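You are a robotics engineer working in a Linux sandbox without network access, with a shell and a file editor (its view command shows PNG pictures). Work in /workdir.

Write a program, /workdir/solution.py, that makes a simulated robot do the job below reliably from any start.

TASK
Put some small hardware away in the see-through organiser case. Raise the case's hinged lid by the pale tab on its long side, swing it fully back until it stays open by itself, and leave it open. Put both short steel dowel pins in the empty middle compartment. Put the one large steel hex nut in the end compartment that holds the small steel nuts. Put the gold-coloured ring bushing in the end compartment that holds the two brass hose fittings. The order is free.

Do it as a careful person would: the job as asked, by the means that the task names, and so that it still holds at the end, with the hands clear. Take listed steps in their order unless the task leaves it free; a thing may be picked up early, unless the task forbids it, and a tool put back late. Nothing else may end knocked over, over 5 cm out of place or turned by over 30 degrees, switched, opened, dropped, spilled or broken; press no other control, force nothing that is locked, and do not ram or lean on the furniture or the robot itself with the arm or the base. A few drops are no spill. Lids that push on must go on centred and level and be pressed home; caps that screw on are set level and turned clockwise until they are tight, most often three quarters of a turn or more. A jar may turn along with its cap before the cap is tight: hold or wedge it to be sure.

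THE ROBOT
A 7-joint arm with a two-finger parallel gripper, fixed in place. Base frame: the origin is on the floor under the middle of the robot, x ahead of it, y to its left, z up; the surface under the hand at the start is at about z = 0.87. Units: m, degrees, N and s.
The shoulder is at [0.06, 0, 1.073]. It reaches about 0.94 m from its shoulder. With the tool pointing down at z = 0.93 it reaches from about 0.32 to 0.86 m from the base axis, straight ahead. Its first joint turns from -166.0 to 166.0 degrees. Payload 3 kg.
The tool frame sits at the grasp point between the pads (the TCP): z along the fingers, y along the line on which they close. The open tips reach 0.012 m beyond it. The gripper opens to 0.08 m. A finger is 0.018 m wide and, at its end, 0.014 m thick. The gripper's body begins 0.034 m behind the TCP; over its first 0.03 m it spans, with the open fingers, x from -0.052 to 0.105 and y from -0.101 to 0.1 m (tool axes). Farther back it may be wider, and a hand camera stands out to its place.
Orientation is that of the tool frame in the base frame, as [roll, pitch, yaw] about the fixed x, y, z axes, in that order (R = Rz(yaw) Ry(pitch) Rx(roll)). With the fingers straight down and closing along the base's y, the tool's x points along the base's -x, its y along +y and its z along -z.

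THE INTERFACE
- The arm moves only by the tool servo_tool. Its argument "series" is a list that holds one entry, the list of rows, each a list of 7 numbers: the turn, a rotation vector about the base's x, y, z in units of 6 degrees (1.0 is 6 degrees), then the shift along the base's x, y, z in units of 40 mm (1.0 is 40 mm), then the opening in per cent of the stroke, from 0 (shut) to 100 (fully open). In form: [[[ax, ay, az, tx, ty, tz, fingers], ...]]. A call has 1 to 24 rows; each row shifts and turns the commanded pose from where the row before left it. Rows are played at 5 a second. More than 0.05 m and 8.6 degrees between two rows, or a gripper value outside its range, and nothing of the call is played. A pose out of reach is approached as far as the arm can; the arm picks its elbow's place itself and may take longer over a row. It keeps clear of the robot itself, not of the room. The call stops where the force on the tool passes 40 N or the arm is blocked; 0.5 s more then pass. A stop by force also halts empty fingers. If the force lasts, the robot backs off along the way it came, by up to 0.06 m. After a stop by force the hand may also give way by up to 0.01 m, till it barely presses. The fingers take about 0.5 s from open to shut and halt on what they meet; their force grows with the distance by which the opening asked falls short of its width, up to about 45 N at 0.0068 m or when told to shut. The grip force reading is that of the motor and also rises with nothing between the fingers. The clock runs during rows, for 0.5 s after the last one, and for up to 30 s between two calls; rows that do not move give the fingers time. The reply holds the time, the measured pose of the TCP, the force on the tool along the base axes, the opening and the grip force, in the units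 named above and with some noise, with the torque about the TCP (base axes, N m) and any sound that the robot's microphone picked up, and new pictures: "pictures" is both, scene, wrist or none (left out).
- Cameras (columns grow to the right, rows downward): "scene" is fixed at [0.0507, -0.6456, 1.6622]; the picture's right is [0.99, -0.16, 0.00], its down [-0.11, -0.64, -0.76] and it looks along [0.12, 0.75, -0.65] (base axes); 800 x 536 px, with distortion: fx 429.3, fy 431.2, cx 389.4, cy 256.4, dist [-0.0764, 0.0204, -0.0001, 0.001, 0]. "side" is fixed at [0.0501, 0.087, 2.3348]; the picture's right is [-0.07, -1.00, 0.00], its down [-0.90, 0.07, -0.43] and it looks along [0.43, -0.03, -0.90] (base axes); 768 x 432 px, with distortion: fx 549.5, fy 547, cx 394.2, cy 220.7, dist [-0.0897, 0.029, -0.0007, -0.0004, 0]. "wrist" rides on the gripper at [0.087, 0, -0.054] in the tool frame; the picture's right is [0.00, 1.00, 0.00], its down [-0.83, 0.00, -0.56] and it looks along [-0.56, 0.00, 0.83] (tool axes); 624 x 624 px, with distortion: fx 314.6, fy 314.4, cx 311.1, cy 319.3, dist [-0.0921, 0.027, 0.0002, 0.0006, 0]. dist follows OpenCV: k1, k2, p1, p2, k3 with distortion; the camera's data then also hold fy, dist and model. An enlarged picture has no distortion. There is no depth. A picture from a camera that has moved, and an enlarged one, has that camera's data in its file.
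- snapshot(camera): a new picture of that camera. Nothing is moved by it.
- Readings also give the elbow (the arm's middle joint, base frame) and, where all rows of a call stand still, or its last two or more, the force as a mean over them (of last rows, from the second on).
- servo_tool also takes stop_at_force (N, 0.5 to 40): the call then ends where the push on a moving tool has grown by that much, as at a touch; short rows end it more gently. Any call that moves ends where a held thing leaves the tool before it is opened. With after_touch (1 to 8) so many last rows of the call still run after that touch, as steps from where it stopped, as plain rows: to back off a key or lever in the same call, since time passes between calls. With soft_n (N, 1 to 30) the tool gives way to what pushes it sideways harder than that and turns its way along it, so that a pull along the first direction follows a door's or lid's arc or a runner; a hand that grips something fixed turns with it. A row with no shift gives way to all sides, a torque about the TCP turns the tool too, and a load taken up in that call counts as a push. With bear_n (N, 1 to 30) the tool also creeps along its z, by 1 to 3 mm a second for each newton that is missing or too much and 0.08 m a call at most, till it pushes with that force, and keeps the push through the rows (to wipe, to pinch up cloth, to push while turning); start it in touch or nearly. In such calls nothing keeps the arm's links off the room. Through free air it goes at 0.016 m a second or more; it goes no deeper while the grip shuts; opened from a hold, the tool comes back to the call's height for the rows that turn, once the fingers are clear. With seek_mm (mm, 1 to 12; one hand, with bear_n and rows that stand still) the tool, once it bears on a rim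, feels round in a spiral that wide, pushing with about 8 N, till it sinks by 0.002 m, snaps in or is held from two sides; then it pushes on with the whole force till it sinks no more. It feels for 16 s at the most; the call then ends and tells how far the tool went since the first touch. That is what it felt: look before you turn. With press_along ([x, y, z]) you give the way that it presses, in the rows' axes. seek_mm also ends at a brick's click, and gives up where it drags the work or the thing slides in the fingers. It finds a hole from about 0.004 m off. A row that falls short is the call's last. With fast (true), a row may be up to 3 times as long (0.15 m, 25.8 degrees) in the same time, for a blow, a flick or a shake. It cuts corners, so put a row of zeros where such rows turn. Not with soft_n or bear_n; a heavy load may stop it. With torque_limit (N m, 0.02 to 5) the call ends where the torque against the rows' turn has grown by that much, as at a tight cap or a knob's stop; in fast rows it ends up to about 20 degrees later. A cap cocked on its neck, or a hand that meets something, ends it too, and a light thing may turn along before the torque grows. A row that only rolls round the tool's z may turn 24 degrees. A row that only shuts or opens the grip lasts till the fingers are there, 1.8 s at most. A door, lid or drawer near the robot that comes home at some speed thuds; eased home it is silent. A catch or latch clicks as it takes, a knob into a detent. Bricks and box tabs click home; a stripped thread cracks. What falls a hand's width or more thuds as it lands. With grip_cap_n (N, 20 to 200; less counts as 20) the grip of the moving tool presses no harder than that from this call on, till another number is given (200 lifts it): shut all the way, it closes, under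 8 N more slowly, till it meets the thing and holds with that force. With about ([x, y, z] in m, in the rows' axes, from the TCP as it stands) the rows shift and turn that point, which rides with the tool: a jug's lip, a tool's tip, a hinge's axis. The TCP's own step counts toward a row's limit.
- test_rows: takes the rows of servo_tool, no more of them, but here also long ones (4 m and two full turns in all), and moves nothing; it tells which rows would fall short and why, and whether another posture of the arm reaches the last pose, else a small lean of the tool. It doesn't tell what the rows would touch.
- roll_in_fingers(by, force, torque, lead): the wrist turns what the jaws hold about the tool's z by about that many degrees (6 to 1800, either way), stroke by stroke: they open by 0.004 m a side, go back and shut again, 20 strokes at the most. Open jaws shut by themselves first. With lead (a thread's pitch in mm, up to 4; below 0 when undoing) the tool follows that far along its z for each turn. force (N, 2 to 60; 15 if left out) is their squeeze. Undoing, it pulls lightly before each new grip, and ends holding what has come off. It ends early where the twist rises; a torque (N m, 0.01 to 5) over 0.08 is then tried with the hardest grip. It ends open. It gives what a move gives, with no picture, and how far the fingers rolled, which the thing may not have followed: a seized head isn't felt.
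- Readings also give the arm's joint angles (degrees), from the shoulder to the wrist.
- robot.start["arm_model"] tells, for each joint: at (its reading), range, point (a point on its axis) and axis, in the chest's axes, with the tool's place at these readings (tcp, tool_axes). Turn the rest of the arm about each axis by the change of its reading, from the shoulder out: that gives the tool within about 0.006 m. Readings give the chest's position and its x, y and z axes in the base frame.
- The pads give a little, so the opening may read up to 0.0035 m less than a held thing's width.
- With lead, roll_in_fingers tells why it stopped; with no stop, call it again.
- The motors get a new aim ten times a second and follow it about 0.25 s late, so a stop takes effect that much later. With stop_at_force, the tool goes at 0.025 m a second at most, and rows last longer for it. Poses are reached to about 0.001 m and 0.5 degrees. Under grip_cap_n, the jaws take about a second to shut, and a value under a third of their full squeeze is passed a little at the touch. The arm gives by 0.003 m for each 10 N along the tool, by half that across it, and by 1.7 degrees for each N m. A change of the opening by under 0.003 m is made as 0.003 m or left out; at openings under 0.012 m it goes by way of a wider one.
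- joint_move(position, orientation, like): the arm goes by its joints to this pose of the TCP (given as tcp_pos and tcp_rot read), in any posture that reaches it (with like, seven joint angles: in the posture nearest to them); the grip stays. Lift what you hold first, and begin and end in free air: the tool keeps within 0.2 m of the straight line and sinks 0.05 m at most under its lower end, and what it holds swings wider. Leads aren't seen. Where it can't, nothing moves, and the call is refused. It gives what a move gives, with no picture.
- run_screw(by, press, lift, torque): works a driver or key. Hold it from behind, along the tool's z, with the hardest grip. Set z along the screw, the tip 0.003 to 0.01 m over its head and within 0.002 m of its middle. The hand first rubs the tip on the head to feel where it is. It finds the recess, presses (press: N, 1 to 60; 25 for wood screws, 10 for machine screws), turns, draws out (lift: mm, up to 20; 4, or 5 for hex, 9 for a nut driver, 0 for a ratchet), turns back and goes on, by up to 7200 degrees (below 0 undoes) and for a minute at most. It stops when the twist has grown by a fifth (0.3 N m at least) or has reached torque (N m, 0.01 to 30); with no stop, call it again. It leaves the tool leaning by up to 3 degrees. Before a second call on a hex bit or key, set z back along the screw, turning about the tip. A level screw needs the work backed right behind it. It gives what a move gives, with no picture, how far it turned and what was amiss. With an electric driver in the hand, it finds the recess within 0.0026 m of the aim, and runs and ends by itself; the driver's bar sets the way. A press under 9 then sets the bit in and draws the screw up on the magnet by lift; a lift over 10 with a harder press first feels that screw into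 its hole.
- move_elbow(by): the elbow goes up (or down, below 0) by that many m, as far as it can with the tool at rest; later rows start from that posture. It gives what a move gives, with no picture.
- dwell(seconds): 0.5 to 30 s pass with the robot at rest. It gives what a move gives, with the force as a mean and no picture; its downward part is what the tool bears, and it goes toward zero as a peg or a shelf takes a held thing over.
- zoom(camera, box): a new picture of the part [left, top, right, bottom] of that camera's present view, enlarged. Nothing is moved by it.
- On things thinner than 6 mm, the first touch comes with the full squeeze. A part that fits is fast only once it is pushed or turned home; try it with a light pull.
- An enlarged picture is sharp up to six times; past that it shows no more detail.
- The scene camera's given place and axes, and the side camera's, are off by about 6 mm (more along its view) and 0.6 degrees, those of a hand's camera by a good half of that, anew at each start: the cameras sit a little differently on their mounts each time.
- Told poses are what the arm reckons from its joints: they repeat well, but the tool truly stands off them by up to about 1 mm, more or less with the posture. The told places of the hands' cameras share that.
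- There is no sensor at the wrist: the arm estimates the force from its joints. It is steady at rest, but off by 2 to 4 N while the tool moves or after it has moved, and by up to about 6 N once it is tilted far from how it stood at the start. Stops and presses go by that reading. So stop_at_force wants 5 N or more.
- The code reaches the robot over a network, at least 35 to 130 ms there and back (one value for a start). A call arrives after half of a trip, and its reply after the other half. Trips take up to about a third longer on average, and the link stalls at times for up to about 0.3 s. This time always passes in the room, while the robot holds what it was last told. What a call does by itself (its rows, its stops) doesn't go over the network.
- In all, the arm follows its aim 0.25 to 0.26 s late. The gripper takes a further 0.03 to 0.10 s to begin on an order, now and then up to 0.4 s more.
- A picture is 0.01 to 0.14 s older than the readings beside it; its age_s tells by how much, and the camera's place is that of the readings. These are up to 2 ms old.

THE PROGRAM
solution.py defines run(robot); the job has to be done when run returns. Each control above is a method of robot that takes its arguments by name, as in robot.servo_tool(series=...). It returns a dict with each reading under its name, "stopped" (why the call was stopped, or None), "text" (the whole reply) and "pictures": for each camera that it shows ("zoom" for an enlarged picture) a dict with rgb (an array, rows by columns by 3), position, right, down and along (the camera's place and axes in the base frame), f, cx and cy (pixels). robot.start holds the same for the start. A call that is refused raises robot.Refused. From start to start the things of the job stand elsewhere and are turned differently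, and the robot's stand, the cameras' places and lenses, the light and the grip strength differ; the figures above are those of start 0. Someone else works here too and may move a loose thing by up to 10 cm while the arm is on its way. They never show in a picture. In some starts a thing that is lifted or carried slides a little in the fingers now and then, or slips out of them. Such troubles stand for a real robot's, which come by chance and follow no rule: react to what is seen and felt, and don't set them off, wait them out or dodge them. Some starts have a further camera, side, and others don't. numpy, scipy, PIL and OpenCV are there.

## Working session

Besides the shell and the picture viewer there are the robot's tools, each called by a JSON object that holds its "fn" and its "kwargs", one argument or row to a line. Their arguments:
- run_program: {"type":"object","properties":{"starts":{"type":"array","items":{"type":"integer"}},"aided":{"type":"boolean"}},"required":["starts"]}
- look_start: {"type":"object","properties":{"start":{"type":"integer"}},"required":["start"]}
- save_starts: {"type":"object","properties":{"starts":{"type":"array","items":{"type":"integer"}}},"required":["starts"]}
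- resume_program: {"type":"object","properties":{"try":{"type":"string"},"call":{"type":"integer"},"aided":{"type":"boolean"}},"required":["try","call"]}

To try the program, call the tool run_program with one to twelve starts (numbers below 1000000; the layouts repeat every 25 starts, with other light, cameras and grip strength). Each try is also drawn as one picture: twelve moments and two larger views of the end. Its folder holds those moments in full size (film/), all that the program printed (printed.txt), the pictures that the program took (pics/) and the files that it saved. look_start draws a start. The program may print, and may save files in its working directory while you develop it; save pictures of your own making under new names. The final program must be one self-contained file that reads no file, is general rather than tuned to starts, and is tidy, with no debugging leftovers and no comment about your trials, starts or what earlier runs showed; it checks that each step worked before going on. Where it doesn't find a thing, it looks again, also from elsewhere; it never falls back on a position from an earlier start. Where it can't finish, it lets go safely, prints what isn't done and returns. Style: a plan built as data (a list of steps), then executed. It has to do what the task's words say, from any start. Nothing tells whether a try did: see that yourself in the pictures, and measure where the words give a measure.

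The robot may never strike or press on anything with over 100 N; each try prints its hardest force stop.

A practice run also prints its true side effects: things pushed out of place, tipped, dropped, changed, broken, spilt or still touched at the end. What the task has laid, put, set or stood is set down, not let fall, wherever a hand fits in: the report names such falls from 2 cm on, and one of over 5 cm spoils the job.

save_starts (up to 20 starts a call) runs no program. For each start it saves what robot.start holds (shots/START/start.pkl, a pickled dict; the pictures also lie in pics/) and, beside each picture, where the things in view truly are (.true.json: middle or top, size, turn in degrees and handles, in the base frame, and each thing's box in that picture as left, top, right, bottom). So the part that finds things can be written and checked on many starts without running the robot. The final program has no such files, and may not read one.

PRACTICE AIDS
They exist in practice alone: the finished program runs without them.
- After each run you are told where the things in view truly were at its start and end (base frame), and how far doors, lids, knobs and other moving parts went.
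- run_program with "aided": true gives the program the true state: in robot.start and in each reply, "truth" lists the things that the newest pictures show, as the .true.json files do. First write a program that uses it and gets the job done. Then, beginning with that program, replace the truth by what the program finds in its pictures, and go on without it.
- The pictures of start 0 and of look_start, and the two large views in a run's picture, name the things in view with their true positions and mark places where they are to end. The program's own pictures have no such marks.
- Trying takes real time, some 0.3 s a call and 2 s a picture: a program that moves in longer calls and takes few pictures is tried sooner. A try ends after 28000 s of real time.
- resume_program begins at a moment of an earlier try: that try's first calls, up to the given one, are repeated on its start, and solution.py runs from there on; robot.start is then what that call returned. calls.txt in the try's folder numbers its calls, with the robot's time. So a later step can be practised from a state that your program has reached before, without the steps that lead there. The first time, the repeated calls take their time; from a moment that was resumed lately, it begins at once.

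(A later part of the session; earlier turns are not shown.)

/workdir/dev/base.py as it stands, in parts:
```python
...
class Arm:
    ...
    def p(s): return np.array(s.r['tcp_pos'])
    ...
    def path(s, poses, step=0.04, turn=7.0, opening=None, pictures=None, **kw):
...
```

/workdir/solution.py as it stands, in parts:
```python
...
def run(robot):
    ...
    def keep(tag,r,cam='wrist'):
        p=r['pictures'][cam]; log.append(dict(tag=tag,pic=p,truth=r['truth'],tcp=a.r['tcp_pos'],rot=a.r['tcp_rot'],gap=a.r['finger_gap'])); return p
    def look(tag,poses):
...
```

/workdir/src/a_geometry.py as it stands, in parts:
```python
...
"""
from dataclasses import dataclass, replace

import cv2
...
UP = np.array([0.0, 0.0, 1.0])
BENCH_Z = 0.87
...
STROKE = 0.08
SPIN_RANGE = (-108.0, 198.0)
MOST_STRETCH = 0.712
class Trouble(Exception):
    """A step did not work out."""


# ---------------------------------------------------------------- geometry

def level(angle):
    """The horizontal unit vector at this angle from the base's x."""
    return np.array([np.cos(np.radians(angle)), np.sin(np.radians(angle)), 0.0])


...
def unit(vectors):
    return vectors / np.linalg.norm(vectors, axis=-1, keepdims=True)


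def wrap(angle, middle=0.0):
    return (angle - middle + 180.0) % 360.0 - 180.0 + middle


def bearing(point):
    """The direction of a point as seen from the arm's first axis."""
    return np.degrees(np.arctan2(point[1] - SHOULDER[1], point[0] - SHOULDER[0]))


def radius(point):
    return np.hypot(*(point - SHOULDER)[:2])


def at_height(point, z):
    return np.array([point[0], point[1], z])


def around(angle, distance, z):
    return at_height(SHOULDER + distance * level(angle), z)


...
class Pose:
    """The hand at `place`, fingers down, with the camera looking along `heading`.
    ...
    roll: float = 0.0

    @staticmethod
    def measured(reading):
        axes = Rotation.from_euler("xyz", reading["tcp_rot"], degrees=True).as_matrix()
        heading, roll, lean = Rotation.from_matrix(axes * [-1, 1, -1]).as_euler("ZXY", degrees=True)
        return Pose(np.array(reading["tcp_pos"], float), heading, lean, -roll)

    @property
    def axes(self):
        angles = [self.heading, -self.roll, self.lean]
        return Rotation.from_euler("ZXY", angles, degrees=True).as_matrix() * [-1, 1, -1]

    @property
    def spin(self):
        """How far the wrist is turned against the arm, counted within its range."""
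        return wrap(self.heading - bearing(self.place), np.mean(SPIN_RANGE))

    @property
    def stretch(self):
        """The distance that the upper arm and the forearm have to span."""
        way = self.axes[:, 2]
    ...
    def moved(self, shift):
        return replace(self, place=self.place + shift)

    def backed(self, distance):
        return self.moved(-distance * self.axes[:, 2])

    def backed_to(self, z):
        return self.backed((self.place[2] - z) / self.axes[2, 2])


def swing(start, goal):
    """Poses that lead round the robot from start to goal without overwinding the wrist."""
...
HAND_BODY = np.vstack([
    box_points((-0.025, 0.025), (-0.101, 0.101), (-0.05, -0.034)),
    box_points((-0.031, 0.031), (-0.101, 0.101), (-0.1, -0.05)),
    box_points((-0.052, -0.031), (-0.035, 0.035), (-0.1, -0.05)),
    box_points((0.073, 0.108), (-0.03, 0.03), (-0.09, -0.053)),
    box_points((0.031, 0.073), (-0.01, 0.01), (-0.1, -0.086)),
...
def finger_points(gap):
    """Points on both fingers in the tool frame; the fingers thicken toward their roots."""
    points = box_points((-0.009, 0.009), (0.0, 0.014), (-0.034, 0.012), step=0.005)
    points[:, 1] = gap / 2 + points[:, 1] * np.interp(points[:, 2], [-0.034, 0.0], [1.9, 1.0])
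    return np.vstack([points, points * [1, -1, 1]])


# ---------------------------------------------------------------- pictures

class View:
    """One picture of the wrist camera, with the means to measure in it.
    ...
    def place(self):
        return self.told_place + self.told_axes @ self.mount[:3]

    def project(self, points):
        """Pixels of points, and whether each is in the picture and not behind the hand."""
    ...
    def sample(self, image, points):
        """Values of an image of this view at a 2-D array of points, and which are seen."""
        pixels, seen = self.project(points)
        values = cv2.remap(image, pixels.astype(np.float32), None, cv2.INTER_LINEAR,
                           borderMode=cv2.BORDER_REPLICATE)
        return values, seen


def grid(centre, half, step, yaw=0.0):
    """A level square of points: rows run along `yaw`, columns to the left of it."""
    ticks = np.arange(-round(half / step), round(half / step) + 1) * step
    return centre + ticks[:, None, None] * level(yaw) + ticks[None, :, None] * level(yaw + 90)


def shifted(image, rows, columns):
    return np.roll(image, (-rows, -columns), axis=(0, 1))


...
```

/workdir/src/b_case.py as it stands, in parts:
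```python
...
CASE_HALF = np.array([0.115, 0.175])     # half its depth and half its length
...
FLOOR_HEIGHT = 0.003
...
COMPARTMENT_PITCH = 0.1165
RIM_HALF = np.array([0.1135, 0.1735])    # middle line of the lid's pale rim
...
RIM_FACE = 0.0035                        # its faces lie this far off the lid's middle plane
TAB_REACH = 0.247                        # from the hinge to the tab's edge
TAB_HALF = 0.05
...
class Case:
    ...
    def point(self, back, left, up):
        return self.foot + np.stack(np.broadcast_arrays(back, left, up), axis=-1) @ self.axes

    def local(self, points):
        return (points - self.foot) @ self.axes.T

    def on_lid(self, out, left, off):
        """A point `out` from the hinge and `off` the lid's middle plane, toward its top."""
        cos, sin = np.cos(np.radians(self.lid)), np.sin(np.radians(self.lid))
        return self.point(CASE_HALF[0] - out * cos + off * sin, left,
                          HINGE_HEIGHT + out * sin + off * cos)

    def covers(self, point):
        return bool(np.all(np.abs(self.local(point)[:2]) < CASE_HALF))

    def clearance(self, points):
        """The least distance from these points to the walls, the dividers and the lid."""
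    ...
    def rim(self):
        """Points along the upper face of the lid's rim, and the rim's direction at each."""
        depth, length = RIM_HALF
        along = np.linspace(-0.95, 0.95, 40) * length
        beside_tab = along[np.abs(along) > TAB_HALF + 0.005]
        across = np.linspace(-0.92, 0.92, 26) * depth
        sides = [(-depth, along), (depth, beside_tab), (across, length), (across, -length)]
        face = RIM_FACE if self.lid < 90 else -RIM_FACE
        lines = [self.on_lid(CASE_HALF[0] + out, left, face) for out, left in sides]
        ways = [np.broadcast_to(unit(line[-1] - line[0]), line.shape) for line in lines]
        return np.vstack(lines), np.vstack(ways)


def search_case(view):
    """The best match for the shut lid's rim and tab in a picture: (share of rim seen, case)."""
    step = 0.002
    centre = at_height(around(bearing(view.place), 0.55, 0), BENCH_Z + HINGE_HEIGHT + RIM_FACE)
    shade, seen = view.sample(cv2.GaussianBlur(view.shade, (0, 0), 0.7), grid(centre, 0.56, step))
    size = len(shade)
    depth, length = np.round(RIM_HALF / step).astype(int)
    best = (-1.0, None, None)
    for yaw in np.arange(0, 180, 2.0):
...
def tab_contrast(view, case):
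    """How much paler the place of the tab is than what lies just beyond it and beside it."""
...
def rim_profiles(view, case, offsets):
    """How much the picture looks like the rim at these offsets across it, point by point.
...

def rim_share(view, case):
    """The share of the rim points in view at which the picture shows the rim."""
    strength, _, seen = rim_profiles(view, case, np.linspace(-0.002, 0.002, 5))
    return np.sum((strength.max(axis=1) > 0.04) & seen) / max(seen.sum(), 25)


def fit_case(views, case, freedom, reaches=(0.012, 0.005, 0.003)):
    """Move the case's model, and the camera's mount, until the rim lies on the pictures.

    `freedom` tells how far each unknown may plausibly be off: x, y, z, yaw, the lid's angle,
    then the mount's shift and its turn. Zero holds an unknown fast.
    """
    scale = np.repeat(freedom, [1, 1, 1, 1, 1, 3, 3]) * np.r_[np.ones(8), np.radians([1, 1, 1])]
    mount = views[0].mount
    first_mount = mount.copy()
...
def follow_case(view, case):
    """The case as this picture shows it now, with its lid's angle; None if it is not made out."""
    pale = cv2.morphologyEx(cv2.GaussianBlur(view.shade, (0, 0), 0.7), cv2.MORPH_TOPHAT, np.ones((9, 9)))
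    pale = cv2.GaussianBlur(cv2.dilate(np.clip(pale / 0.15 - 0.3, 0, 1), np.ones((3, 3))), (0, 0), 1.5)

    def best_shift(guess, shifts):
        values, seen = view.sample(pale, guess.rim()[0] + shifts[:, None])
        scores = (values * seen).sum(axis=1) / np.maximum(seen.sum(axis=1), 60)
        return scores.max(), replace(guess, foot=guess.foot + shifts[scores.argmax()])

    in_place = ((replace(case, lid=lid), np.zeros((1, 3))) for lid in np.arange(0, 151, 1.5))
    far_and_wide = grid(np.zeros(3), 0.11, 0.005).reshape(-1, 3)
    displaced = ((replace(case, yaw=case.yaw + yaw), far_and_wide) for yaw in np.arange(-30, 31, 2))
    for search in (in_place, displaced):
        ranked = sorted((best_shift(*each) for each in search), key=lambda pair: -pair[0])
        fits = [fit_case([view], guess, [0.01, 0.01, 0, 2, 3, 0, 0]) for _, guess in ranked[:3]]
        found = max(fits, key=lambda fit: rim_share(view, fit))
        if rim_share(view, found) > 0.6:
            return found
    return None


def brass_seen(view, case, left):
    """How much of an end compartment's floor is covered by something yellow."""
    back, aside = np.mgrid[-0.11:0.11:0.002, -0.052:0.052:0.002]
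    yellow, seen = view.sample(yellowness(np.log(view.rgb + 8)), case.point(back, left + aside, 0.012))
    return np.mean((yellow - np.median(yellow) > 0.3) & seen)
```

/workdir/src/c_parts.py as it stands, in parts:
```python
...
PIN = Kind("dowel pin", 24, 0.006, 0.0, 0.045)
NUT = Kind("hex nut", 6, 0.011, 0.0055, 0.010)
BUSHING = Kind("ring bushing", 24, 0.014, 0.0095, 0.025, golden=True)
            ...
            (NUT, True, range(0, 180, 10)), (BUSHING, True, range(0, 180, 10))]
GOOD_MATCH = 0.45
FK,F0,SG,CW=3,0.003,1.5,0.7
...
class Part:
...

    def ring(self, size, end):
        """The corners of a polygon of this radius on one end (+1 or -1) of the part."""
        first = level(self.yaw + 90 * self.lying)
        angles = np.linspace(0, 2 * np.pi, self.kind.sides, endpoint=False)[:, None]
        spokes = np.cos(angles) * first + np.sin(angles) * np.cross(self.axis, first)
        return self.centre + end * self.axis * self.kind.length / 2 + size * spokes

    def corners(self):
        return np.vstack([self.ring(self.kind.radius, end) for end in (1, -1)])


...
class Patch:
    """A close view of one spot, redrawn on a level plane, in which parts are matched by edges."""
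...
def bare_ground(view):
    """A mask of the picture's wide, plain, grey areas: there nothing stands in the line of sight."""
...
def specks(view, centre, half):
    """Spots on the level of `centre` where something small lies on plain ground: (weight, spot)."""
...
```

```bash
cd /workdir; python3 - <<'E'
s=open('src/b_case.py').read()
old=s[s.index('        """Points along the upper face'):s.index("def search_case")]
new='''        """Points along the upper face of the lid's rim, side by side, and its way at each."""
        depth, length = RIM_HALF
        run = np.linspace(-0.94, 0.94, 30)
        beside_tab = np.sign(run) * np.interp(np.abs(run), [0, 1], [TAB_HALF + 0.005, length])
        sides = [(-depth, run * length), (depth, beside_tab), (run * depth, length), (run * depth, -length)]
        face = RIM_FACE if self.lid < 90 else -RIM_FACE
        lines = [self.on_lid(CASE_HALF[0] + out, left, face) for out, left in sides]
        ways = [np.broadcast_to(unit(line[-1] - line[0]), line.shape) for line in lines]
        return np.vstack(lines), np.vstack(ways)


'''
s=s.replace(old,new)
old=s[s.index('def rim_share'):s.index("def fit_case")]
new='''def by_sides(shown, seen):
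    """The mean of `shown` over the rim points in view, with each side counting alike."""
    shown, seen = (each.reshape(*each.shape[:-1], 4, -1).sum(axis=-1) for each in (shown * seen, seen))
    return np.sum(shown / np.maximum(seen, 8), axis=-1) / np.maximum(np.sum(seen >= 8, axis=-1), 3)


def rim_share(view, case):
    """The share of the rim that the picture shows where the model has it."""
    strength, _, seen = rim_profiles(view, case, np.linspace(-0.002, 0.002, 5))
    return by_sides(strength.max(axis=1) > 0.04, seen)


'''
s=s.replace(old,new)
s=s.replace('''        values, seen = view.sample(pale, guess.rim()[0] + shifts[:, None])
        scores = (values * seen).sum(axis=1) / np.maximum(seen.sum(axis=1), 60)
''','''        scores = by_sides(*view.sample(pale, guess.rim()[0] + shifts[:, None]))
''').replace("if rim_share(view, found) > 0.6:","if rim_share(view, found) > 0.7:")
open('src/b_case.py','w').write(s)
E
cat > src/d_arm.py <<'E'


# ---------------------------------------------------------------- the arm

class Arm:
    """Moves the hand through poses and takes its pictures."""

    def __init__(self, robot):
        self.robot, self.reading = robot, robot.start
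        self.opening = STROKE
        self.mount = np.zeros(6)

    @property
    def pose(self):
        return Pose.measured(self.reading)

    @property
    def gap(self):
        return self.reading["finger_gap"]

    def rows(self, path, step, twist_step, openings=None):
        rows, last = [], self.pose
        for pose, opening in zip(path, openings or [self.opening] * len(path)):
            shift = pose.place - last.place
            twist = Rotation.from_matrix(pose.axes @ last.axes.T).as_rotvec(degrees=True)
            count = int(max(np.linalg.norm(shift) / step, np.linalg.norm(twist) / twist_step)) + 1
            rows += [np.r_[twist / count / 6, shift / count / 0.04, opening / STROKE * 100].tolist()] * count
            last = pose
        return rows

    def play(self, rows, **options):
        """Play rows; returns why they were stopped, or None."""
        for first in range(0, len(rows), 24):
            self.reading = self.robot.servo_tool(series=[rows[first:first + 24]], **options)
            if self.reading["stopped"]:
                return self.reading["stopped"]
        return None

    def follow(self, path, step=0.04, twist_step=7.0, openings=None, **options):
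        """Go through these poses; it is Trouble not to arrive at the last."""
        stopped = self.play(self.rows(path, step, twist_step, openings), **options)
        if openings:
            self.opening = openings[-1]
        if stopped:
            raise Trouble(stopped)
        askew = Rotation.from_matrix(path[-1].axes @ self.pose.axes.T).magnitude()
        if np.linalg.norm(path[-1].place - self.pose.place) > 0.006 or askew > np.radians(4):
            raise Trouble("the arm fell short of a pose")

    def feel(self, pose, step):
        """Go gently toward a pose; tells whether the hand met something on the way."""
        return self.play(self.rows([pose], step, 3.0), stop_at_force=7) is not None

    def travel(self, goal):
        """Go to a pose above the bench; for a wide swing the hand is drawn in and up first."""
        stops = [self.pose, goal]
        if abs(goal.spin - self.pose.spin) > 25 or abs(bearing(goal.place) - bearing(self.pose.place)) > 10:
            stops[1:1] = [replace(stop, place=around(bearing(stop.place), np.clip(radius(stop.place), 0.36, 0.55),
                                                     max(stop.place[2], BENCH_Z + 0.21))) for stop in stops]
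        self.follow([pose for start, end in zip(stops, stops[1:]) for pose in swing(start, end)])

    def reaches(self, path):
        """Whether the arm can pass through these poses once it has swung to the first."""
        lead = swing(self.pose, path[0])
        lead = lead[:-1][::len(lead) // 8 + 1]
        reply = self.robot.test_rows(series=[self.rows(lead + path, np.inf, np.inf)])
        short = re.findall(r"\d+", reply["would fall short"].split("(")[0])
        return all(int(row) <= len(lead) for row in short)

    def grip(self, opening):
        self.opening = float(np.clip(opening, 0, STROKE))
        self.play([[0.0] * 6 + [self.opening / STROKE * 100]])

    def look(self, pose=None):
        """A picture from this pose, or from where the hand is."""
        if pose:
            self.travel(pose)
        self.play([[0.0] * 6 + [self.opening / STROKE * 100]], pictures="wrist")
        return View(self.reading["pictures"]["wrist"], self.mount, self.gap)

    def enlarge(self, view, spot):
        """A close view of a spot in the view that the hand has now."""
        pixels = view.project(grid(spot + 0.008 * UP, 0.045, 0.045).reshape(-1, 3))[0]
        low, high = pixels.min(axis=0), pixels.max(axis=0)
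        size = int(np.clip((high - low).max(), 80, min(view.shade.shape)))
        left, top = np.clip((low + high - size) / 2, 0, np.array(view.shade.shape[::-1]) - size).astype(int)
        reply = self.robot.zoom(camera="wrist", box=[int(left), int(top), int(left + size), int(top + size)])
        return Patch(View(reply["pictures"]["zoom"], self.mount, self.gap), spot)


# ---------------------------------------------------------------- choosing a grasp

CARRY_Z = BENCH_Z + 0.13      # the fingertips clear the case's walls
TIP_ROOM = 0.002              # between the fingertips and the ground when they close
BACK_ROOM = 0.26              # behind the case's middle; beyond it are shelves and bags


@dataclass(frozen=True, eq=False)
class Grasp:
    pose: Pose
    opening: float
    width: float              # of the part, once it is held


def closing_lines(part):
    """The ways to close on a part: (direction, how awkward it is, the part's width when held)."""
    kind = part.kind
    if part.lying:
        across = [(part.yaw + 90 + askew, (askew / 25) ** 2, kind.width) for askew in range(-40, 41, 10)]
        return across + [(part.yaw + askew, 0.8 + (askew / 12) ** 2, kind.length) for askew in (-8, 0, 8)]
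    if kind is NUT:
        return [(part.yaw + flat + askew, (askew / 20) ** 2, kind.width)
                for flat in (30, 90, 150) for askew in (-15, 0, 15)]
    return [(direction, 0.0, kind.width) for direction in range(0, 180, 10)]


def grasp_pose(part, heading, lean):
    """The pose with the pads at the part's middle and their lowest corner just off the ground."""
    axes = Pose(part.foot, heading, lean).axes
    lowest = np.min(finger_points(0) @ axes[2])
    return Pose(at_height(part.foot - 0.004 * axes[:, 2], part.foot[2] + TIP_ROOM - lowest), heading, lean)


def rank_grasps(part, view, case):
    """The grasps of a part that clear the case, those with most room and least strain first."""
    free = bare_ground(view)
    own = cv2.convexHull(np.round(view.project(part.corners())[0]).astype(np.int32))
    cv2.polylines(cv2.fillConvexPoly(free, own, 1.0), [own], True, 1.0, 13)

    def doubt(points):
        """How much of what is low among these points is not seen to be in free air."""
        shown, seen = view.sample(free, points[None])
        low = np.interp(points[:, 2] - part.foot[2], [0.025, 0.05, 0.2], [1.0, 0.03, 0.0])
        return np.sum((1 - shown[0] * seen[0]) * low)

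    ranked = []
    for (direction, awkward, width), flip, lean in product(
            closing_lines(part), (90, -90), (0, 10, 20, 30, 40, -10, -20)):
        pose = grasp_pose(part, direction + flip, lean)
        entry = pose.backed_to(CARRY_Z)
        stretch = max(pose.stretch, entry.stretch)
        if stretch > MOST_STRETCH or not all(SPIN_RANGE[0] < p.spin < SPIN_RANGE[1] for p in (pose, entry)):
            continue
        opening = min(np.ptp(part.corners() @ level(direction)) + 0.018, STROKE)
        fingers, body = (pose.place + points @ pose.axes.T for points in (finger_points(opening), HAND_BODY))
        swept = np.vstack([np.vstack([fingers, body]) + share * (entry.place - pose.place)
                           for share in (0, 0.3, 0.6, 1)])
        room = case.clearance(swept)
        if room < 0.004:
            continue
        cost = (awkward + (lean / (30 if lean > 0 else 15)) ** 2 + 0.5 * ((pose.spin - 45) / 150) ** 4
                + max(0, (stretch - 0.67) / 0.035) ** 2 + 3 * max(0, 1 - room / 0.02) ** 2
                + 40 * max(0, case.local(swept)[:, 0].max() - BACK_ROOM)
                + 0.1 * doubt(fingers) + 0.05 * doubt(body))
        ranked.append((cost, Grasp(pose, opening, width)))
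    return [grasp for _, grasp in sorted(ranked, key=lambda pair: pair[0])]
E
cat > src/e_job.py <<'E'


# ---------------------------------------------------------------- the job

OPEN_LID = 125.0              # beyond this angle the lid has fallen back and stays
ATTEMPTS = 6

# The swing of the lid: its angle, the fingers' slant toward the hinge, the hand's sideways
# lean, the opening, and how far the grasp point lies beyond the tab's edge.
LID_SWING = np.array([
    (0, 65, 45, 0.080, 0.001), (4, 65, 45, 0.080, 0.001), (10, 63, 45, 0.080, 0.001),
    (20, 58, 45, 0.070, 0.001), (35, 48, 40, 0.050, 0.002), (50, 38, 30, 0.035, 0.003),
    (65, 28, 20, 0.025, 0.004), (80, 22, 10, 0.020, 0.005), (90, 22, 5, 0.020, 0.005),
    (95, 24, 5, 0.022, 0.005), (100, 27, 5, 0.025, 0.005), (105, 31, 5, 0.028, 0.005)])


def under_tab(case, side, angle):
    """The pose and opening that put the lower finger under the tab at this angle of the lid."""
    slant, lean, opening, beyond = (np.interp(angle, LID_SWING[:, 0], column) for column in LID_SWING.T[1:])
    edge = replace(case, lid=angle).on_lid(TAB_REACH, 0.0, -0.003)
    square = Pose(edge, case.yaw - 90 * side, 0.0, -side * slant)
    return replace(square.moved(square.axes @ [0, side * opening / 2, beyond]), lean=lean), opening


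def viewpoint(spot):
    """A pose that looks down on a spot of the bench from close by."""
    angle, distance = bearing(spot), radius(spot)
    return Pose(around(angle, np.clip(distance - 0.02, 0.33, 0.72), BENCH_Z + 0.19), angle,
                -np.clip((distance - 0.62) * 100, 0, 20))


class Job:
    """What is known of the scene, and the steps of the work."""

    def __init__(self, robot):
        self.arm = Arm(robot)
        self.case = None
        self.compartments = {}    # name: how far to the left of the case's middle it lies
        self.sightings = []       # parts glimpsed on the bench
        self.released = []        # parts let go inside the case

    # ------------------------------------------------------------ the case and its lid

    def find_case(self):
        """Find the shut case, then measure it, and the camera's mount, from several sides."""
        arm, best = self.arm, (0.0, None)
        for distance, angle in product((0.46, 0.36), (0, 35, -35, 70, -70)):
            view = arm.look(Pose(around(angle, distance, BENCH_Z + 0.41), angle))
            best = max(best, search_case(view), key=lambda found: found[0])
            if best[0] > 0.7:
                break
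        share, case = best
        if share < 0.45:
            raise Trouble("the case is not to be seen")
        views = [arm.look(Pose(case.point(back, left, up), case.yaw + heading, lean))
                 for back, left, up, heading, lean in (
                     (-0.04, -0.04, 0.35, 90, 0), (-0.04, 0, 0.33, 0, 0),
                     (-0.04, 0.04, 0.35, -90, 0), (-0.14, -0.05, 0.30, -90, 35))]
        case = fit_case(views, case, [0.02, 0.02, 0.001, 3, 0, 0.003, 0.4])
        if min(rim_share(view, case) for view in views) < 0.5 or tab_contrast(views[1], case) < 0.1:
            arm.mount[:] = 0
            raise Trouble("the pictures of the case do not agree")
        self.case = case

    def inspect_case(self):
        """Look at the case again: it is light and may have been shifted. Returns the view."""
        for back, up, lean in ((-0.06, 0.36, -18), (-0.02, 0.33, -25), (-0.12, 0.42, -12)):
            view = self.arm.look(Pose(self.case.point(back, 0, up), self.case.yaw, lean))
            found = follow_case(view, self.case)
            if found:
                shifted_by = np.linalg.norm(found.point(-0.1, 0.1, 0) - self.case.point(-0.1, 0.1, 0))
                self.case = found if shifted_by > 0.004 else replace(self.case, lid=found.lid)
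                return view
        raise Trouble("the case's lid is not made out")

    def open_lid(self):
        """Hook a finger under the tab and swing the lid past upright, where it sinks back."""
        if self.case.lid > OPEN_LID:
            return
        arm, case = self.arm, self.case
        back = case.axes[0]
        for side in (1, -1):
            hook = under_tab(case, side, 0)[0]
            way_in = [replace(hook, place=hook.place + 0.15 * UP, roll=0.0),
                      hook.moved(0.04 * UP - 0.035 * back), hook.moved(-0.007 * UP - 0.035 * back)]
            if arm.reaches(way_in + [under_tab(case, side, angle)[0] for angle in range(0, 106, 15)]):
                break
        else:
            raise Trouble("the tab is out of reach")
        arm.grip(STROKE)
        arm.travel(way_in[0])
        try:
            arm.follow(swing(way_in[0], way_in[1]) + way_in[2:], step=0.02)
            arm.follow([hook.moved(-0.007 * UP)], step=0.006)
            poses, openings = zip(*(under_tab(case, side, angle) for angle in np.r_[0:5, 6:106:2.75]))
            arm.follow(poses, step=0.02, twist_step=5.0, openings=openings)
            arm.robot.dwell(seconds=1.5)
        finally:
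            here = arm.pose.backed(0.025)
            arm.follow([here, here.moved(0.02 * UP - 0.08 * back)], step=0.02)
        arm.grip(STROKE)
        self.inspect_case()
        if self.case.lid < OPEN_LID:
            raise Trouble("the lid did not stay open")

    def read_compartments(self):
        """Tell the end compartments apart by the brass fittings in one of them."""
        for back, up in ((-0.05, 0.30), (0.0, 0.34)):
            view = self.arm.look(Pose(self.case.point(back, 0, up), self.case.yaw, 5))
            (least, nuts), (most, fittings) = sorted(
                (brass_seen(view, self.case, left), left) for left in (-COMPARTMENT_PITCH, COMPARTMENT_PITCH))
            if most > 0.005 + 2 * least:
                self.compartments = {"nuts": nuts, "middle": 0.0, "fittings": fittings}
                return
        raise Trouble("the brass fittings are not made out")

    # ------------------------------------------------------------ finding parts

    def glimpse(self, view, centre, half, kind, count):
        """Enlarge the likeliest specks of a view, note the parts, and stop at one of this kind."""
        spots = [spot for _, spot in specks(view, centre, half)
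                 if not self.case.covers(spot) and 0.2 < radius(spot) < 0.98
                 and all(np.linalg.norm(spot - part.foot) > 0.025 for part in self.sightings)]
        for spot in spots[:count]:
            guesses = self.arm.enlarge(view, spot).guesses()
            if guesses and guesses[0].match > FAIR_MATCH:
                self.sightings.append(guesses[0])
                if guesses[0].kind is kind and guesses[0].match > GOOD_MATCH:
                    return

    def recognise(self, view, spot, kind):
        """The part of this kind that lies at a spot of the present view, or None."""
        guesses = self.arm.enlarge(view, spot).guesses()
        return guesses[0] if guesses and guesses[0].kind is kind and guesses[0].match > GOOD_MATCH else None

    def find(self, kind):
        """Bring the camera over a part of this kind; returns the part and the view of it."""
        arm, yaw = self.arm, self.case.yaw
        stations = [Pose(around(yaw + aside, distance, BENCH_Z + up), yaw + aside, lean)
                    for distance, up, lean, asides in ((0.46, 0.41, 0, (35, 68, 0, -35)),
                                                       (0.54, 0.29, -10, (25, 50, 70, -25)),
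                                                       (0.33, 0.29, 10, (60, 20, -20, -55)))
                    for aside in asides]
        for station in [None] + stations:
            if station:
                view = arm.look(station)
                self.glimpse(view, around(bearing(station.place), 0.56, BENCH_Z), 0.42, kind, 8)
            for _ in range(4):
                sighting = max((part for part in self.sightings if part.kind is kind),
                               key=lambda part: part.match, default=None)
                if not sighting:
                    break
                self.sightings.remove(sighting)
                view = arm.look(viewpoint(sighting.foot))
                part = self.recognise(view, sighting.foot, kind)
                if part:
                    return part, view
                self.glimpse(view, sighting.foot, 0.2, kind, 4)
        raise Lost(f"no {kind.name} is to be seen")

    def count_inside(self, kind, left, wanted):
        """How many parts of this kind are seen on the floor of a compartment."""
        case, found = self.case, []
        floor = case.point(0, left, FLOOR_HEIGHT)

        def inside(spot):
            return np.all(np.abs(case.local(spot) - case.local(floor))[:2] < [CASE_HALF[0], COMPARTMENT_PITCH / 2])

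        for back, up, lean in ((-0.02, 0.2, 0), (0.02, 0.24, 22), (-0.08, 0.22, -8)):
            view = self.arm.look(Pose(case.point(back, left, up), case.yaw, lean))
            spots = [part.foot for part in self.released if part.kind is kind]
            spots += [spot for _, spot in specks(view, floor, 0.18) if inside(spot)][:5]
            for spot in spots:
                if all(np.linalg.norm(spot - part.foot) > 0.015 for part in found):
                    part = self.recognise(view, spot, kind)
                    if part and inside(part.foot) and all(
                            np.linalg.norm(part.foot - other.foot) > 0.009 for other in found):
                        found.append(part)
                if len(found) >= wanted:
                    return len(found)
        return len(found)

    # ------------------------------------------------------------ moving parts

    def pick(self, part, view):
        """Take a part and lift it. Returns it as it lay, and the pose in which it was taken."""
        arm = self.arm
        grasp = next((grasp for grasp in rank_grasps(part, view, self.case)[:25]
                      if arm.reaches([grasp.pose.backed_to(CARRY_Z), grasp.pose.moved(-0.004 * UP)])), None)
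        if not grasp:
            raise Trouble(f"the hand cannot get at the {part.kind.name}")
        self.sightings.append(part)
        arm.opening = grasp.opening
        arm.travel(grasp.pose.backed_to(CARRY_Z))
        arm.follow([grasp.pose.backed(0.05)], step=0.01, stop_at_force=10)
        now = self.recognise(arm.look(), part.foot, part.kind)
        turned = now and abs(wrap((now.yaw - part.yaw) * part.folds)) / part.folds
        if not now or now.lying != part.lying or turned > 12 or np.linalg.norm(now.foot - part.foot) > 0.008:
            raise Trouble(f"the {part.kind.name} is no longer where it was")
        pose = grasp.pose.moved(now.foot - part.foot)
        arm.follow([pose.backed(0.035)])
        if arm.feel(pose.moved(0.003 * UP), 0.005):
            raise Trouble(f"the hand met something over the {part.kind.name}")
        if arm.feel(pose.moved(-(TIP_ROOM + 0.004) * UP), 0.001):
            arm.follow([arm.pose.moved(0.0015 * UP)])
        arm.grip(0)
        if not -0.004 < arm.gap - grasp.width < 0.004:
            arm.grip(grasp.opening)
            raise Trouble(f"the fingers did not close squarely on the {part.kind.name}")
        taken = arm.pose
        self.carry(now, [taken.moved(0.01 * UP), taken.backed_to(CARRY_Z)])
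        self.sightings.remove(part)
        return now, taken

    def holding(self):
        return self.arm.opening == 0 and self.arm.gap > 0.004

    def carry(self, part, path):
        """Move with a part in the hand; if it slips out, note where to look for it."""
        try:
            self.arm.follow(path, step=0.03)
        finally:
            self.mind_grip(part)

    def mind_grip(self, part):
        self.arm.grip(0)
        if not self.holding():
            self.sightings.append(replace(part, foot=at_height(self.arm.pose.place, BENCH_Z), match=1.0))
            raise Trouble(f"the {part.kind.name} slipped out of the fingers")

    def berth(self, left):
        """The pose over a compartment from which the hand fits down into it, clear of what lies there."""
        poses = [Pose(at_height(self.case.point(0, left + 0.02 * side, 0), CARRY_Z), self.case.yaw - 90 * side, 8)
                 for side in (1, -1)]
        poses.sort(key=lambda pose: (any(np.linalg.norm((pose.place - part.foot)[:2]) < 0.025
                                         for part in self.released), abs(pose.spin - self.arm.pose.spin)))
        for pose in poses:
            if self.arm.reaches([pose, pose.moved(-0.115 * UP)]):
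                return pose
        raise Trouble("the compartment is out of reach")

    def set_down(self, part, taken, left):
        """Carry the held part round the front of the case, and lower it onto a compartment's floor."""
        arm, case = self.arm, self.case
        berth = self.berth(left)
        back, aside, _ = case.local(arm.pose.place)
        lane = -CASE_HALF[0] - 0.05
        stops = [arm.pose]
        if back > lane and abs(aside - left) > 0.1:
            corner = at_height(case.point(lane, np.clip(aside, -0.23, 0.23), 0), CARRY_Z)
            stops.append(Pose(corner, bearing(corner) + arm.pose.spin, berth.lean))
        if abs(aside - left) > 0.1 or back < lane:
            front = berth.place + lane * case.axes[0]
            stops.append(replace(berth, place=front, heading=bearing(front) + berth.spin))
        stops.append(berth)
        self.carry(part, [pose for start, end in zip(stops, stops[1:]) for pose in swing(start, end)])

        held = (part.corners() - taken.place) @ taken.axes
        lowest = np.min(np.vstack([held, finger_points(0)]) @ berth.axes[2])
        landing = replace(berth, place=at_height(berth.place, case.foot[2] + FLOOR_HEIGHT - lowest))
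        met = arm.feel(landing.moved(0.007 * UP), 0.005) or arm.feel(landing.moved(-0.005 * UP), 0.001)
        self.mind_grip(part)
        if met and arm.pose.place[2] - landing.place[2] > 0.016:
            raise Trouble("the hand met something on the way into the case")
        arm.grip(arm.gap + 0.016)
        self.released.append(replace(part, foot=at_height(berth.place, case.foot[2] + FLOOR_HEIGHT)))
        arm.follow([berth], step=0.02)

    def withdraw(self):
        """Bring the hand up out of whatever it is in."""
        here = self.arm.pose
        if here.place[2] < CARRY_Z - 0.005:
            in_case = self.case and self.case.covers(here.place)
            rise = here.moved((CARRY_Z - here.place[2]) * UP) if in_case else here.backed_to(CARRY_Z)
            self.arm.follow([rise], step=0.02)

    def put_away(self, kind, compartment, count):
        """See to it that a compartment holds this many parts of a kind."""
        left = self.compartments[compartment]
        part, taken = self.pick(*self.find(kind))
        self.set_down(part, taken, left)
        self.arm.grip(STROKE)
        if self.count_inside(kind, left, count) < count:
            print("not seen inside", kind.name)
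        self.inspect_case()


PLAN = [
    ("find the case", Job.find_case, ()),
    ("open the lid", Job.open_lid, ()),
    ("tell the compartments apart", Job.read_compartments, ()),
    ("put the bushing with the hose fittings", Job.put_away, (BUSHING, "fittings", 1)),
    ("put the hex nut with the small nuts", Job.put_away, (NUT, "nuts", 1)),
    ("put the first pin in the middle compartment", Job.put_away, (PIN, "middle", 1)),
    ("put the second pin in the middle compartment", Job.put_away, (PIN, "middle", 2)),
]


def run(robot):
    job = Job(robot)
    for name, step, arguments in PLAN:
        for _ in range(3):
            try:
                step(job, *arguments)
                print("done:", name)
                break
            except Trouble as trouble:
                print(f"{name}: {trouble}")
                job.withdraw()
E
python3 - <<'E'
s=open('/workdir/src/a_geometry.py').read()
s=s.replace("from dataclasses import dataclass, replace\n","import re\nfrom dataclasses import dataclass, replace\nfrom itertools import product\n")
s=s.replace('''    """A step did not work out."""
''','''    """A step did not work out."""


class Lost(Trouble):
    """A thing is not to be found, so trying the step again is of no use."""
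''')
open('/workdir/src/a_geometry.py','w').write(s)
s=open('/workdir/src/c_parts.py').read()
s=s.replace("GOOD_MATCH = 0.45","FAIR_MATCH, GOOD_MATCH = 0.2, 0.3")
s=s.replace('''    def ring(self, size, end):''','''    @property
    def folds(self):
        """How often it looks the same in one turn about the vertical."""
        return 2 if self.lying else self.kind.sides

    def ring(self, size, end):''')
open('/workdir/src/c_parts.py','w').write(s)
E
cat > dev/debug.py <<'E'


# ---- development only
import pickle as _pk
_LOG=[]; _R={}
def _f(a): return np.array2string(np.asarray(a,float),precision=3,suppress_small=True)
def _truth(): return _R['arm'].reading.get('truth',[])
def _wrap(cls,name,after):
    old=getattr(cls,name) if cls else globals()[name]
    def new(*a,**k):
        r=old(*a,**k); after(r,*a,**k); return r
    if cls: setattr(cls,name,new)
    else: globals()[name]=new
def _g(r,P,*a):
    print('   guess',_f(P.spot[:2]),'d%.2f'%np.linalg.norm(P.eye-P.spot),[(g.kind.name[:3],int(g.lying),round(float(g.match),2)) for g in r[:3]],r and (_f(r[0].foot[:2]),round(r[0].yaw)))
_wrap(Patch,'guesses',_g)
_wrap(Arm,'__init__',lambda r,a,robot:_R.update(arm=a))
_wrap(None,'search_case',lambda r,v:print('   search %.2f'%r[0],_f(r[1].foot),'%.1f'%r[1].yaw))
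_wrap(None,'follow_case',lambda r,v,c:print('   follow',r and (_f(c.local(r.foot)*1000),'%.1f'%(r.yaw-c.yaw),'lid %.1f'%r.lid,'share %.2f'%rim_share(v,r))))
_wrap(None,'brass_seen',lambda r,v,c,l:print('   brass',l,'%.3f'%r))
_wrap(None,'rank_grasps',lambda r,p,v,c:print('   grasps',len(r),'at',_f(c.local(p.foot)[:2]),'r %.2f'%radius(p.foot),[('spin %.0f lean %.0f open %.3f w %.3f str %.3f'%(g.pose.spin,g.pose.lean,g.opening,g.width,g.pose.stretch)) for g in r[:1]]))
_wrap(Job,'find_case',lambda r,j:print('   case',_f(j.case.foot),'%.2f'%j.case.yaw,'mount',_f(j.arm.mount*1000)))
_wrap(Arm,'feel',lambda r,a,p,s:print('   feel',r,'z %.4f goal %.4f'%(a.pose.place[2],p.place[2]),'F',a.reading['force'],'t',a.reading['clock']) if (r or s<0.002) else 0)
_wrap(Arm,'grip',lambda r,a,o:print('   grip %.3f -> %.4f'%(o,a.gap),a.reading['grip_force']) if o==0 else 0)
def _play(r,a,rows,**k):
    if (r and 'as much as was asked' not in r) or 'reach' in a.reading['text']: print('   PLAY',r,'|',a.reading['text'][:160].replace('\n',' '),'q',a.reading['joint angles'])
    if 'sound' in a.reading and a.reading['sound']: print('   SOUND',a.reading['sound'],a.reading['clock'])
_wrap(Arm,'play',_play)
_run=run
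def run(robot):
    class Spy:
        def __getattr__(s,n): return getattr(robot,n)
        def test_rows(s,**k):
            r=robot.test_rows(**k)
            if r['would fall short'][:3]=='row' or 'said' not in _R: print('   test',len(k['series'][0]),r['would fall short'][:200]); _R['said']=1
            return r
    oe=Arm.enlarge
    def enl(a,view,spot):
        P=oe(a,view,spot); _LOG.append(dict(spot=spot,mount=a.mount.copy(),gap=a.gap,eye=P.eye)); return P
    Arm.enlarge=enl
    try: _run(Spy())
    finally:
        print('clock',_R['arm'].reading['clock']); _pk.dump(_LOG,open('zooms.pkl','wb'))
E
cat > dev/build.sh <<'E'
#!/bin/bash
cd /workdir; cat src/[a-e]_*.py > solution.py; [ "$1" = debug ] && cat dev/debug.py >> solution.py; python3 -c "exec(open('solution.py').read())" && wc -l solution.py
E
chmod +x dev/build.sh; dev/build.sh debug
```

```text
1120 solution.py
```

{"fn": "run_program", "kwargs": {
  "starts": [0]
}}

```text
start 0: the program crashed; ended at 21 s after 11 calls; force stops 0; side effects: none; picture: runs/009_start0/film.png
truly, at the start (base frame, m): fitting organiser box lid middle [0.597, -0.11, 0.967], turned to -0.0 degrees (shut 0.0, open 150.0); dowel pin middle [0.458, 0.273, 0.876], turned -163.0 degrees; dowel pin middle [0.607, 0.473, 0.876], turned 152.0 degrees; hex nut middle [0.396, 0.08, 0.875], turned -139.0 degrees; fitting organiser box left compartment top [0.6, 0.006, 0.873], turned -90.0 degrees; bronze bushing middle [0.476, 0.394, 0.882], turned -75.0 degrees; fitting organiser box right compartment top [0.6, -0.227, 0.873], turned -90.0 degrees
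truly, at the end (base frame, m): fitting organiser box lid middle [0.597, -0.11, 0.967], turned to -0.0 degrees (shut 0.0, open 150.0); dowel pin middle [0.458, 0.273, 0.876], turned -163.0 degrees; fitting organiser box middle compartment top [0.6, -0.11, 0.873], turned -90.0 degrees; dowel pin middle [0.607, 0.473, 0.876], turned 152.0 degrees; hex nut middle [0.396, 0.08, 0.875], turned -139.0 degrees; bronze bushing middle [0.476, 0.394, 0.882], turned -75.0 degrees; fitting organiser box right compartment top [0.6, -0.227, 0.873], turned -90.0 degrees; hose fitting middle [0.506, -0.192, 0.891], turned -83.0 degrees; hose fitting middle [0.507, -0.226, 0.891], turned -89.0 degrees; fitting organiser box middle [0.6, -0.11, 0.917], turned -90.0 degrees; hex nut middle [0.505, -0.009, 0.876], turned -93.0 degrees; hex nut middle [0.504, 0.019, 0.876], turned -85.0 degrees; hex nut middle [0.504, 0.048, 0.876], turned -82.0 degrees; steel link middle [0.57, -0.37, 0.875], turned -100.0 degrees
truly, parts that move: fitting organiser box lid turns from 0 (shut) to 150 (open) degrees: -0 at the start, -0 to -0 on the way, -0 at the end
   search 0.79 [ 0.594 -0.112  0.87 ] 0.0
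done: find the case
clock 20.6
Traceback (most recent call last):
  File "solution.py", line 1118, in run
    try: _run(Spy())
         ~~~~^^^^^^^
  File "solution.py", line 1072, in run
    step(job, *arguments)
    ~~~~^^^^^^^^^^^^^^^^^
  File "solution.py", line 854, in open_lid
    if arm.reaches(way_in + [under_tab(case, side, angle)[0] for angle in range(0, 106, 15)]):
       ~~~~~~~~~~~^^^^^^^^^^^^^^^^^^^^^^^^^^^^^^^^^^^^^^^^^^^^^^^^^^^^^^^^^^^^^^^^^^^^^^^^^^^
  File "solution.py", line 678, in reaches
    reply = self.robot.test_rows(series=[self.rows(lead + path, np.inf, np.inf)])
  File "solution.py", line 1112, in test_rows
    if r['would fall short'][:3]=='row' or 'said' not in _R: print('   test',len(k['series'][0]),r['would fall short'][:200]); _R['said']=1
       ~^^^^^^^^^^^^^^^^^^^^
KeyError: 'would fall short'
```

```bash
cd /workdir; wc -l src/*; sed -i 's/reply\["would fall short"\].split/reply.get("would fall short", "").split/' src/d_arm.py
python3 - <<'E'
s=open('/workdir/dev/debug.py').read()
s=s.replace("""if r['would fall short'][:3]=='row' or 'said' not in _R: print('   test',len(k['series'][0]),r['would fall short'][:200]); _R['said']=1""","""if 'would fall short' in r or 'said' not in _R: print('   test',len(k['series'][0]),r['text'][:200]); _R['said']=1""")
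s=s.replace("_wrap(Job,'find_case',lambda r,j:print('   case',_f(j.case.foot),'%.2f'%j.case.yaw,'mount',_f(j.arm.mount*1000)))","_wrap(None,'fit_case',lambda r,v,*a:len(v)>1 and print('   case',_f(r.foot),'%.2f'%r.yaw,'mount',_f(v[0].mount*1000),_f([rim_share(x,r) for x in v]),'%.2f'%tab_contrast(v[1],r)))")
open('/workdir/dev/debug.py','w').write(s)
E
dev/build.sh debug
```

```text
  206 src/a_geometry.py
  205 src/b_case.py
  201 src/c_parts.py
  156 src/d_arm.py
  309 src/e_job.py
 1077 total
1120 solution.py
```

{"fn": "run_program", "kwargs": {
  "starts": [0]
}}

```text
start 0: the program ran to its end; ended at 276 s after 156 calls; force stops 0; side effects: none; picture: runs/010_start0/film.png
truly, at the start (base frame, m): fitting organiser box lid middle [0.597, -0.11, 0.967], turned to -0.0 degrees (shut 0.0, open 150.0); dowel pin middle [0.458, 0.273, 0.876], turned -163.0 degrees; dowel pin middle [0.607, 0.473, 0.876], turned 152.0 degrees; hex nut middle [0.396, 0.08, 0.875], turned -139.0 degrees; fitting organiser box left compartment top [0.6, 0.006, 0.873], turned -90.0 degrees; bronze bushing middle [0.476, 0.394, 0.882], turned -75.0 degrees; fitting organiser box right compartment top [0.6, -0.227, 0.873], turned -90.0 degrees
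truly, at the end (base frame, m): fitting organiser box lid middle [0.81, -0.11, 1.038], turned to 142.8 degrees (shut 0.0, open 150.0); dowel pin middle [0.6, -0.088, 0.879], turned 90.0 degrees; fitting organiser box middle compartment top [0.601, -0.11, 0.873], turned -90.0 degrees; dowel pin middle [0.6, -0.133, 0.884], turned 89.0 degrees; hex nut middle [0.599, 0.029, 0.878], turned 150.0 degrees; fitting organiser box left compartment top [0.601, 0.007, 0.873], turned -90.0 degrees; bronze bushing middle [0.6, -0.205, 0.885], turned 154.0 degrees; fitting organiser box right compartment top [0.601, -0.227, 0.873], turned -90.0 degrees; fitting organiser box middle [0.601, -0.11, 0.917], turned -90.0 degrees; hose fitting middle [0.507, -0.192, 0.891], turned -83.0 degrees; hose fitting middle [0.507, -0.226, 0.891], turned -89.0 degrees; hex nut middle [0.506, -0.008, 0.876], turned -93.0 degrees; hex nut middle [0.505, 0.019, 0.876], turned -85.0 degrees; hex nut middle [0.505, 0.048, 0.876], turned -82.0 degrees; steel parallel middle [0.922, 0.052, 1.268], turned -89.0 degrees; quick-change holder middle [0.93, -0.281, 1.293], turned -91.0 degrees
truly, parts that move: fitting organiser box lid turns from 0 (shut) to 150 (open) degrees: -0 at the start, -0 to 142.8 on the way, 142.8 at the end
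35 ['spin -31 lean 0 open 0.037 w 0.019 str 0.259']
   guess [0.397 0.08 ] d0.14 [('hex', 0, 0.61), ('hex', 1, 0.26), ('dow', 1, -0.04)] ('[0.397 0.08 ]', 40)
   feel True z 0.8826 goal 0.8780 F [-0.2, 0.4, -1.4] t 129.4
   grip 0.000 -> 0.0185 45.4
   grip 0.000 -> 0.0185 45.3
   grip 0.000 -> 0.0185 45.6
   feel True z 0.8884 goal 0.8835 F [-0.7, 1.4, 3.8] t 146.7
   grip 0.000 -> 0.0185 45.0
   guess [0.6   0.027] d0.27 [('hex', 0, 0.68), ('hex', 1, 0.36), ('dow', 1, -0.04)] ('[0.6  0.03]', 30)
   follow ('[ 1.343 -0.206  0.   ]', '-0.0', 'lid 143.1', 'share 0.97')
done: put the hex nut with the small nuts
   guess [0.458 0.273] d0.48 [('dow', 1, 0.47), ('hex', 1, 0.15), ('hex', 0, -0.05)] ('[0.458 0.276]', 18)
   guess [0.458 0.276] d0.26 [('dow', 1, 0.38), ('hex', 1, 0.1), ('hex', 0, -0.06)] ('[0.458 0.275]', 17)
   grasps 152 at [-0.142  0.384] r 0.48 ['spin -7 lean 0 open 0.038 w 0.012 str 0.396']
   guess [0.458 0.275] d0.14 [('dow', 1, 0.44), ('hex', 1, 0.33), ('hex', 0, -0.06)] ('[0.458 0.274]', 18)
   feel True z 0.8825 goal 0.8780 F [2.3, -0.7, 1.7] t 182.0
   grip 0.000 -> 0.0105 45.1
   grip 0.000 -> 0.0105 45.3
   grip 0.000 -> 0.0105 44.8
   feel True z 0.8899 goal 0.8849 F [0.6, -0.2, 1.0] t 201.7
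   grip 0.000 -> 0.0105 45.2
   guess [ 0.6   -0.089] d0.27 [('dow', 1, 0.64), ('hex', 1, 0.21), ('hex', 0, -0.07)] ('[ 0.6   -0.087]', 89)
   follow ('[ 1.541 -0.265  0.   ]', '0.0', 'lid 143.1', 'share 0.99')
done: put the first pin in the middle compartment
   guess [0.603 0.474] d0.58 [('dow', 1, 0.43), ('hex', 0, -0.03), ('hex', 1, -0.04)] ('[0.607 0.472]', 151)
   guess [0.607 0.472] d0.25 [('dow', 1, 0.47), ('hex', 1, 0.12), ('hex', 0, -0.07)] ('[0.607 0.473]', 154)
   grasps 121 at [0.007 0.583] r 0.72 ['spin 103 lean 0 open 0.038 w 0.012 str 0.636']
   guess [0.607 0.473] d0.14 [('dow', 1, 0.43), ('hex', 1, 0.27), ('hex', 0, -0.02)] ('[0.606 0.473]', 151)
   feel True z 0.8826 goal 0.8780 F [-0.2, 0.1, 0.1] t 244.7
   grip 0.000 -> 0.0105 45.4
   grip 0.000 -> 0.0105 44.8
   grip 0.000 -> 0.0105 45.1
   feel True z 0.9016 goal 0.8971 F [-0.1, 0.4, -0.5] t 261.6
   grip 0.000 -> 0.0105 45.0
   guess [ 0.6   -0.089] d0.27 [('dow', 1, 0.63), ('hex', 1, 0.19), ('hex', 0, -0.08)] ('[ 0.6   -0.087]', 89)
   guess [ 0.6   -0.129] d0.27 [('dow', 1, 0.52), ('hex', 1, 0.09), ('hex', 0, -0.07)] ('[ 0.603 -0.132]', 82)
   follow ('[1.579 0.117 0.   ]', '-0.1', 'lid 143.1', 'share 0.95')
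done: put the second pin in the middle compartment
clock 276.3
```

```bash
cd /workdir; head -32 runs/010_start0/printed.txt | cut -c1-220
```

```text
   search 0.79 [ 0.594 -0.112  0.87 ] 0.0
   case [ 0.6   -0.109  0.87 ] -0.03 mount [ 2.027  2.84   2.656 -5.889  0.464  0.851] [0.975 0.983 0.883 0.917] 0.47
done: find the case
   test 11 every row is in reach
   follow ('[ 1.692 -0.156  0.   ]', '-0.1', 'lid 143.1', 'share 0.99')
done: open the lid
   brass -0.1165 0.036
   brass 0.1165 0.000
done: tell the compartments apart
   guess [0.477 0.395] d0.51 [('rin', 0, 0.58), ('rin', 1, 0.23), ('dow', 1, -0.01)] ('[0.477 0.396]', 1)
   guess [0.477 0.396] d0.26 [('rin', 0, 0.58), ('rin', 1, 0.23)] ('[0.476 0.395]', -1)
   grasps 207 at [-0.124  0.505] r 0.57 ['spin -3 lean 0 open 0.046 w 0.028 str 0.486']
   guess [0.476 0.395] d0.14 [('rin', 0, 0.59), ('rin', 1, 0.22), ('dow', 1, -0.02)] ('[0.476 0.394]', 4)
   feel True z 0.8825 goal 0.8780 F [1.2, 0.1, -0.1] t 71.5
   grip 0.000 -> 0.0280 45.1
   grip 0.000 -> 0.0280 45.0
   grip 0.000 -> 0.0280 44.9
   feel True z 0.8886 goal 0.8836 F [0.2, 0.9, 1.0] t 92.6
   grip 0.000 -> 0.0280 45.1
   guess [ 0.6   -0.206] d0.27 [('rin', 0, 0.76), ('rin', 1, 0.37), ('dow', 1, -0.0)] ('[ 0.6   -0.204]', 1)
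   follow ('[ 1.784 -0.07   0.   ]', '-0.1', 'lid 143.1', 'share 0.94')
done: put the bushing with the hose fittings
   guess [0.396 0.083] d0.48 [('hex', 0, 0.64), ('hex', 1, 0.3), ('dow', 1, -0.04)] ('[0.396 0.081]', 40)
   guess [0.396 0.081] d0.26 [('hex', 0, 0.59), ('hex', 1, 0.26), ('dow', 1, -0.04)] ('[0.397 0.08 ]', 43)
   grasps 50 at [-0.204  0.19 ] r 0.35 ['spin -31 lean 0 open 0.037 w 0.019 str 0.259']
   guess [0.397 0.08 ] d0.14 [('hex', 0, 0.61), ('hex', 1, 0.26), ('dow', 1, -0.04)] ('[0.397 0.08 ]', 40)
   feel True z 0.8826 goal 0.8780 F [-0.2, 0.4, -1.4] t 129.4
   grip 0.000 -> 0.0185 45.4
   grip 0.000 -> 0.0185 45.3
   grip 0.000 -> 0.0185 45.6
   feel True z 0.8884 goal 0.8835 F [-0.7, 1.4, 3.8] t 146.7
   grip 0.000 -> 0.0185 45.0
```

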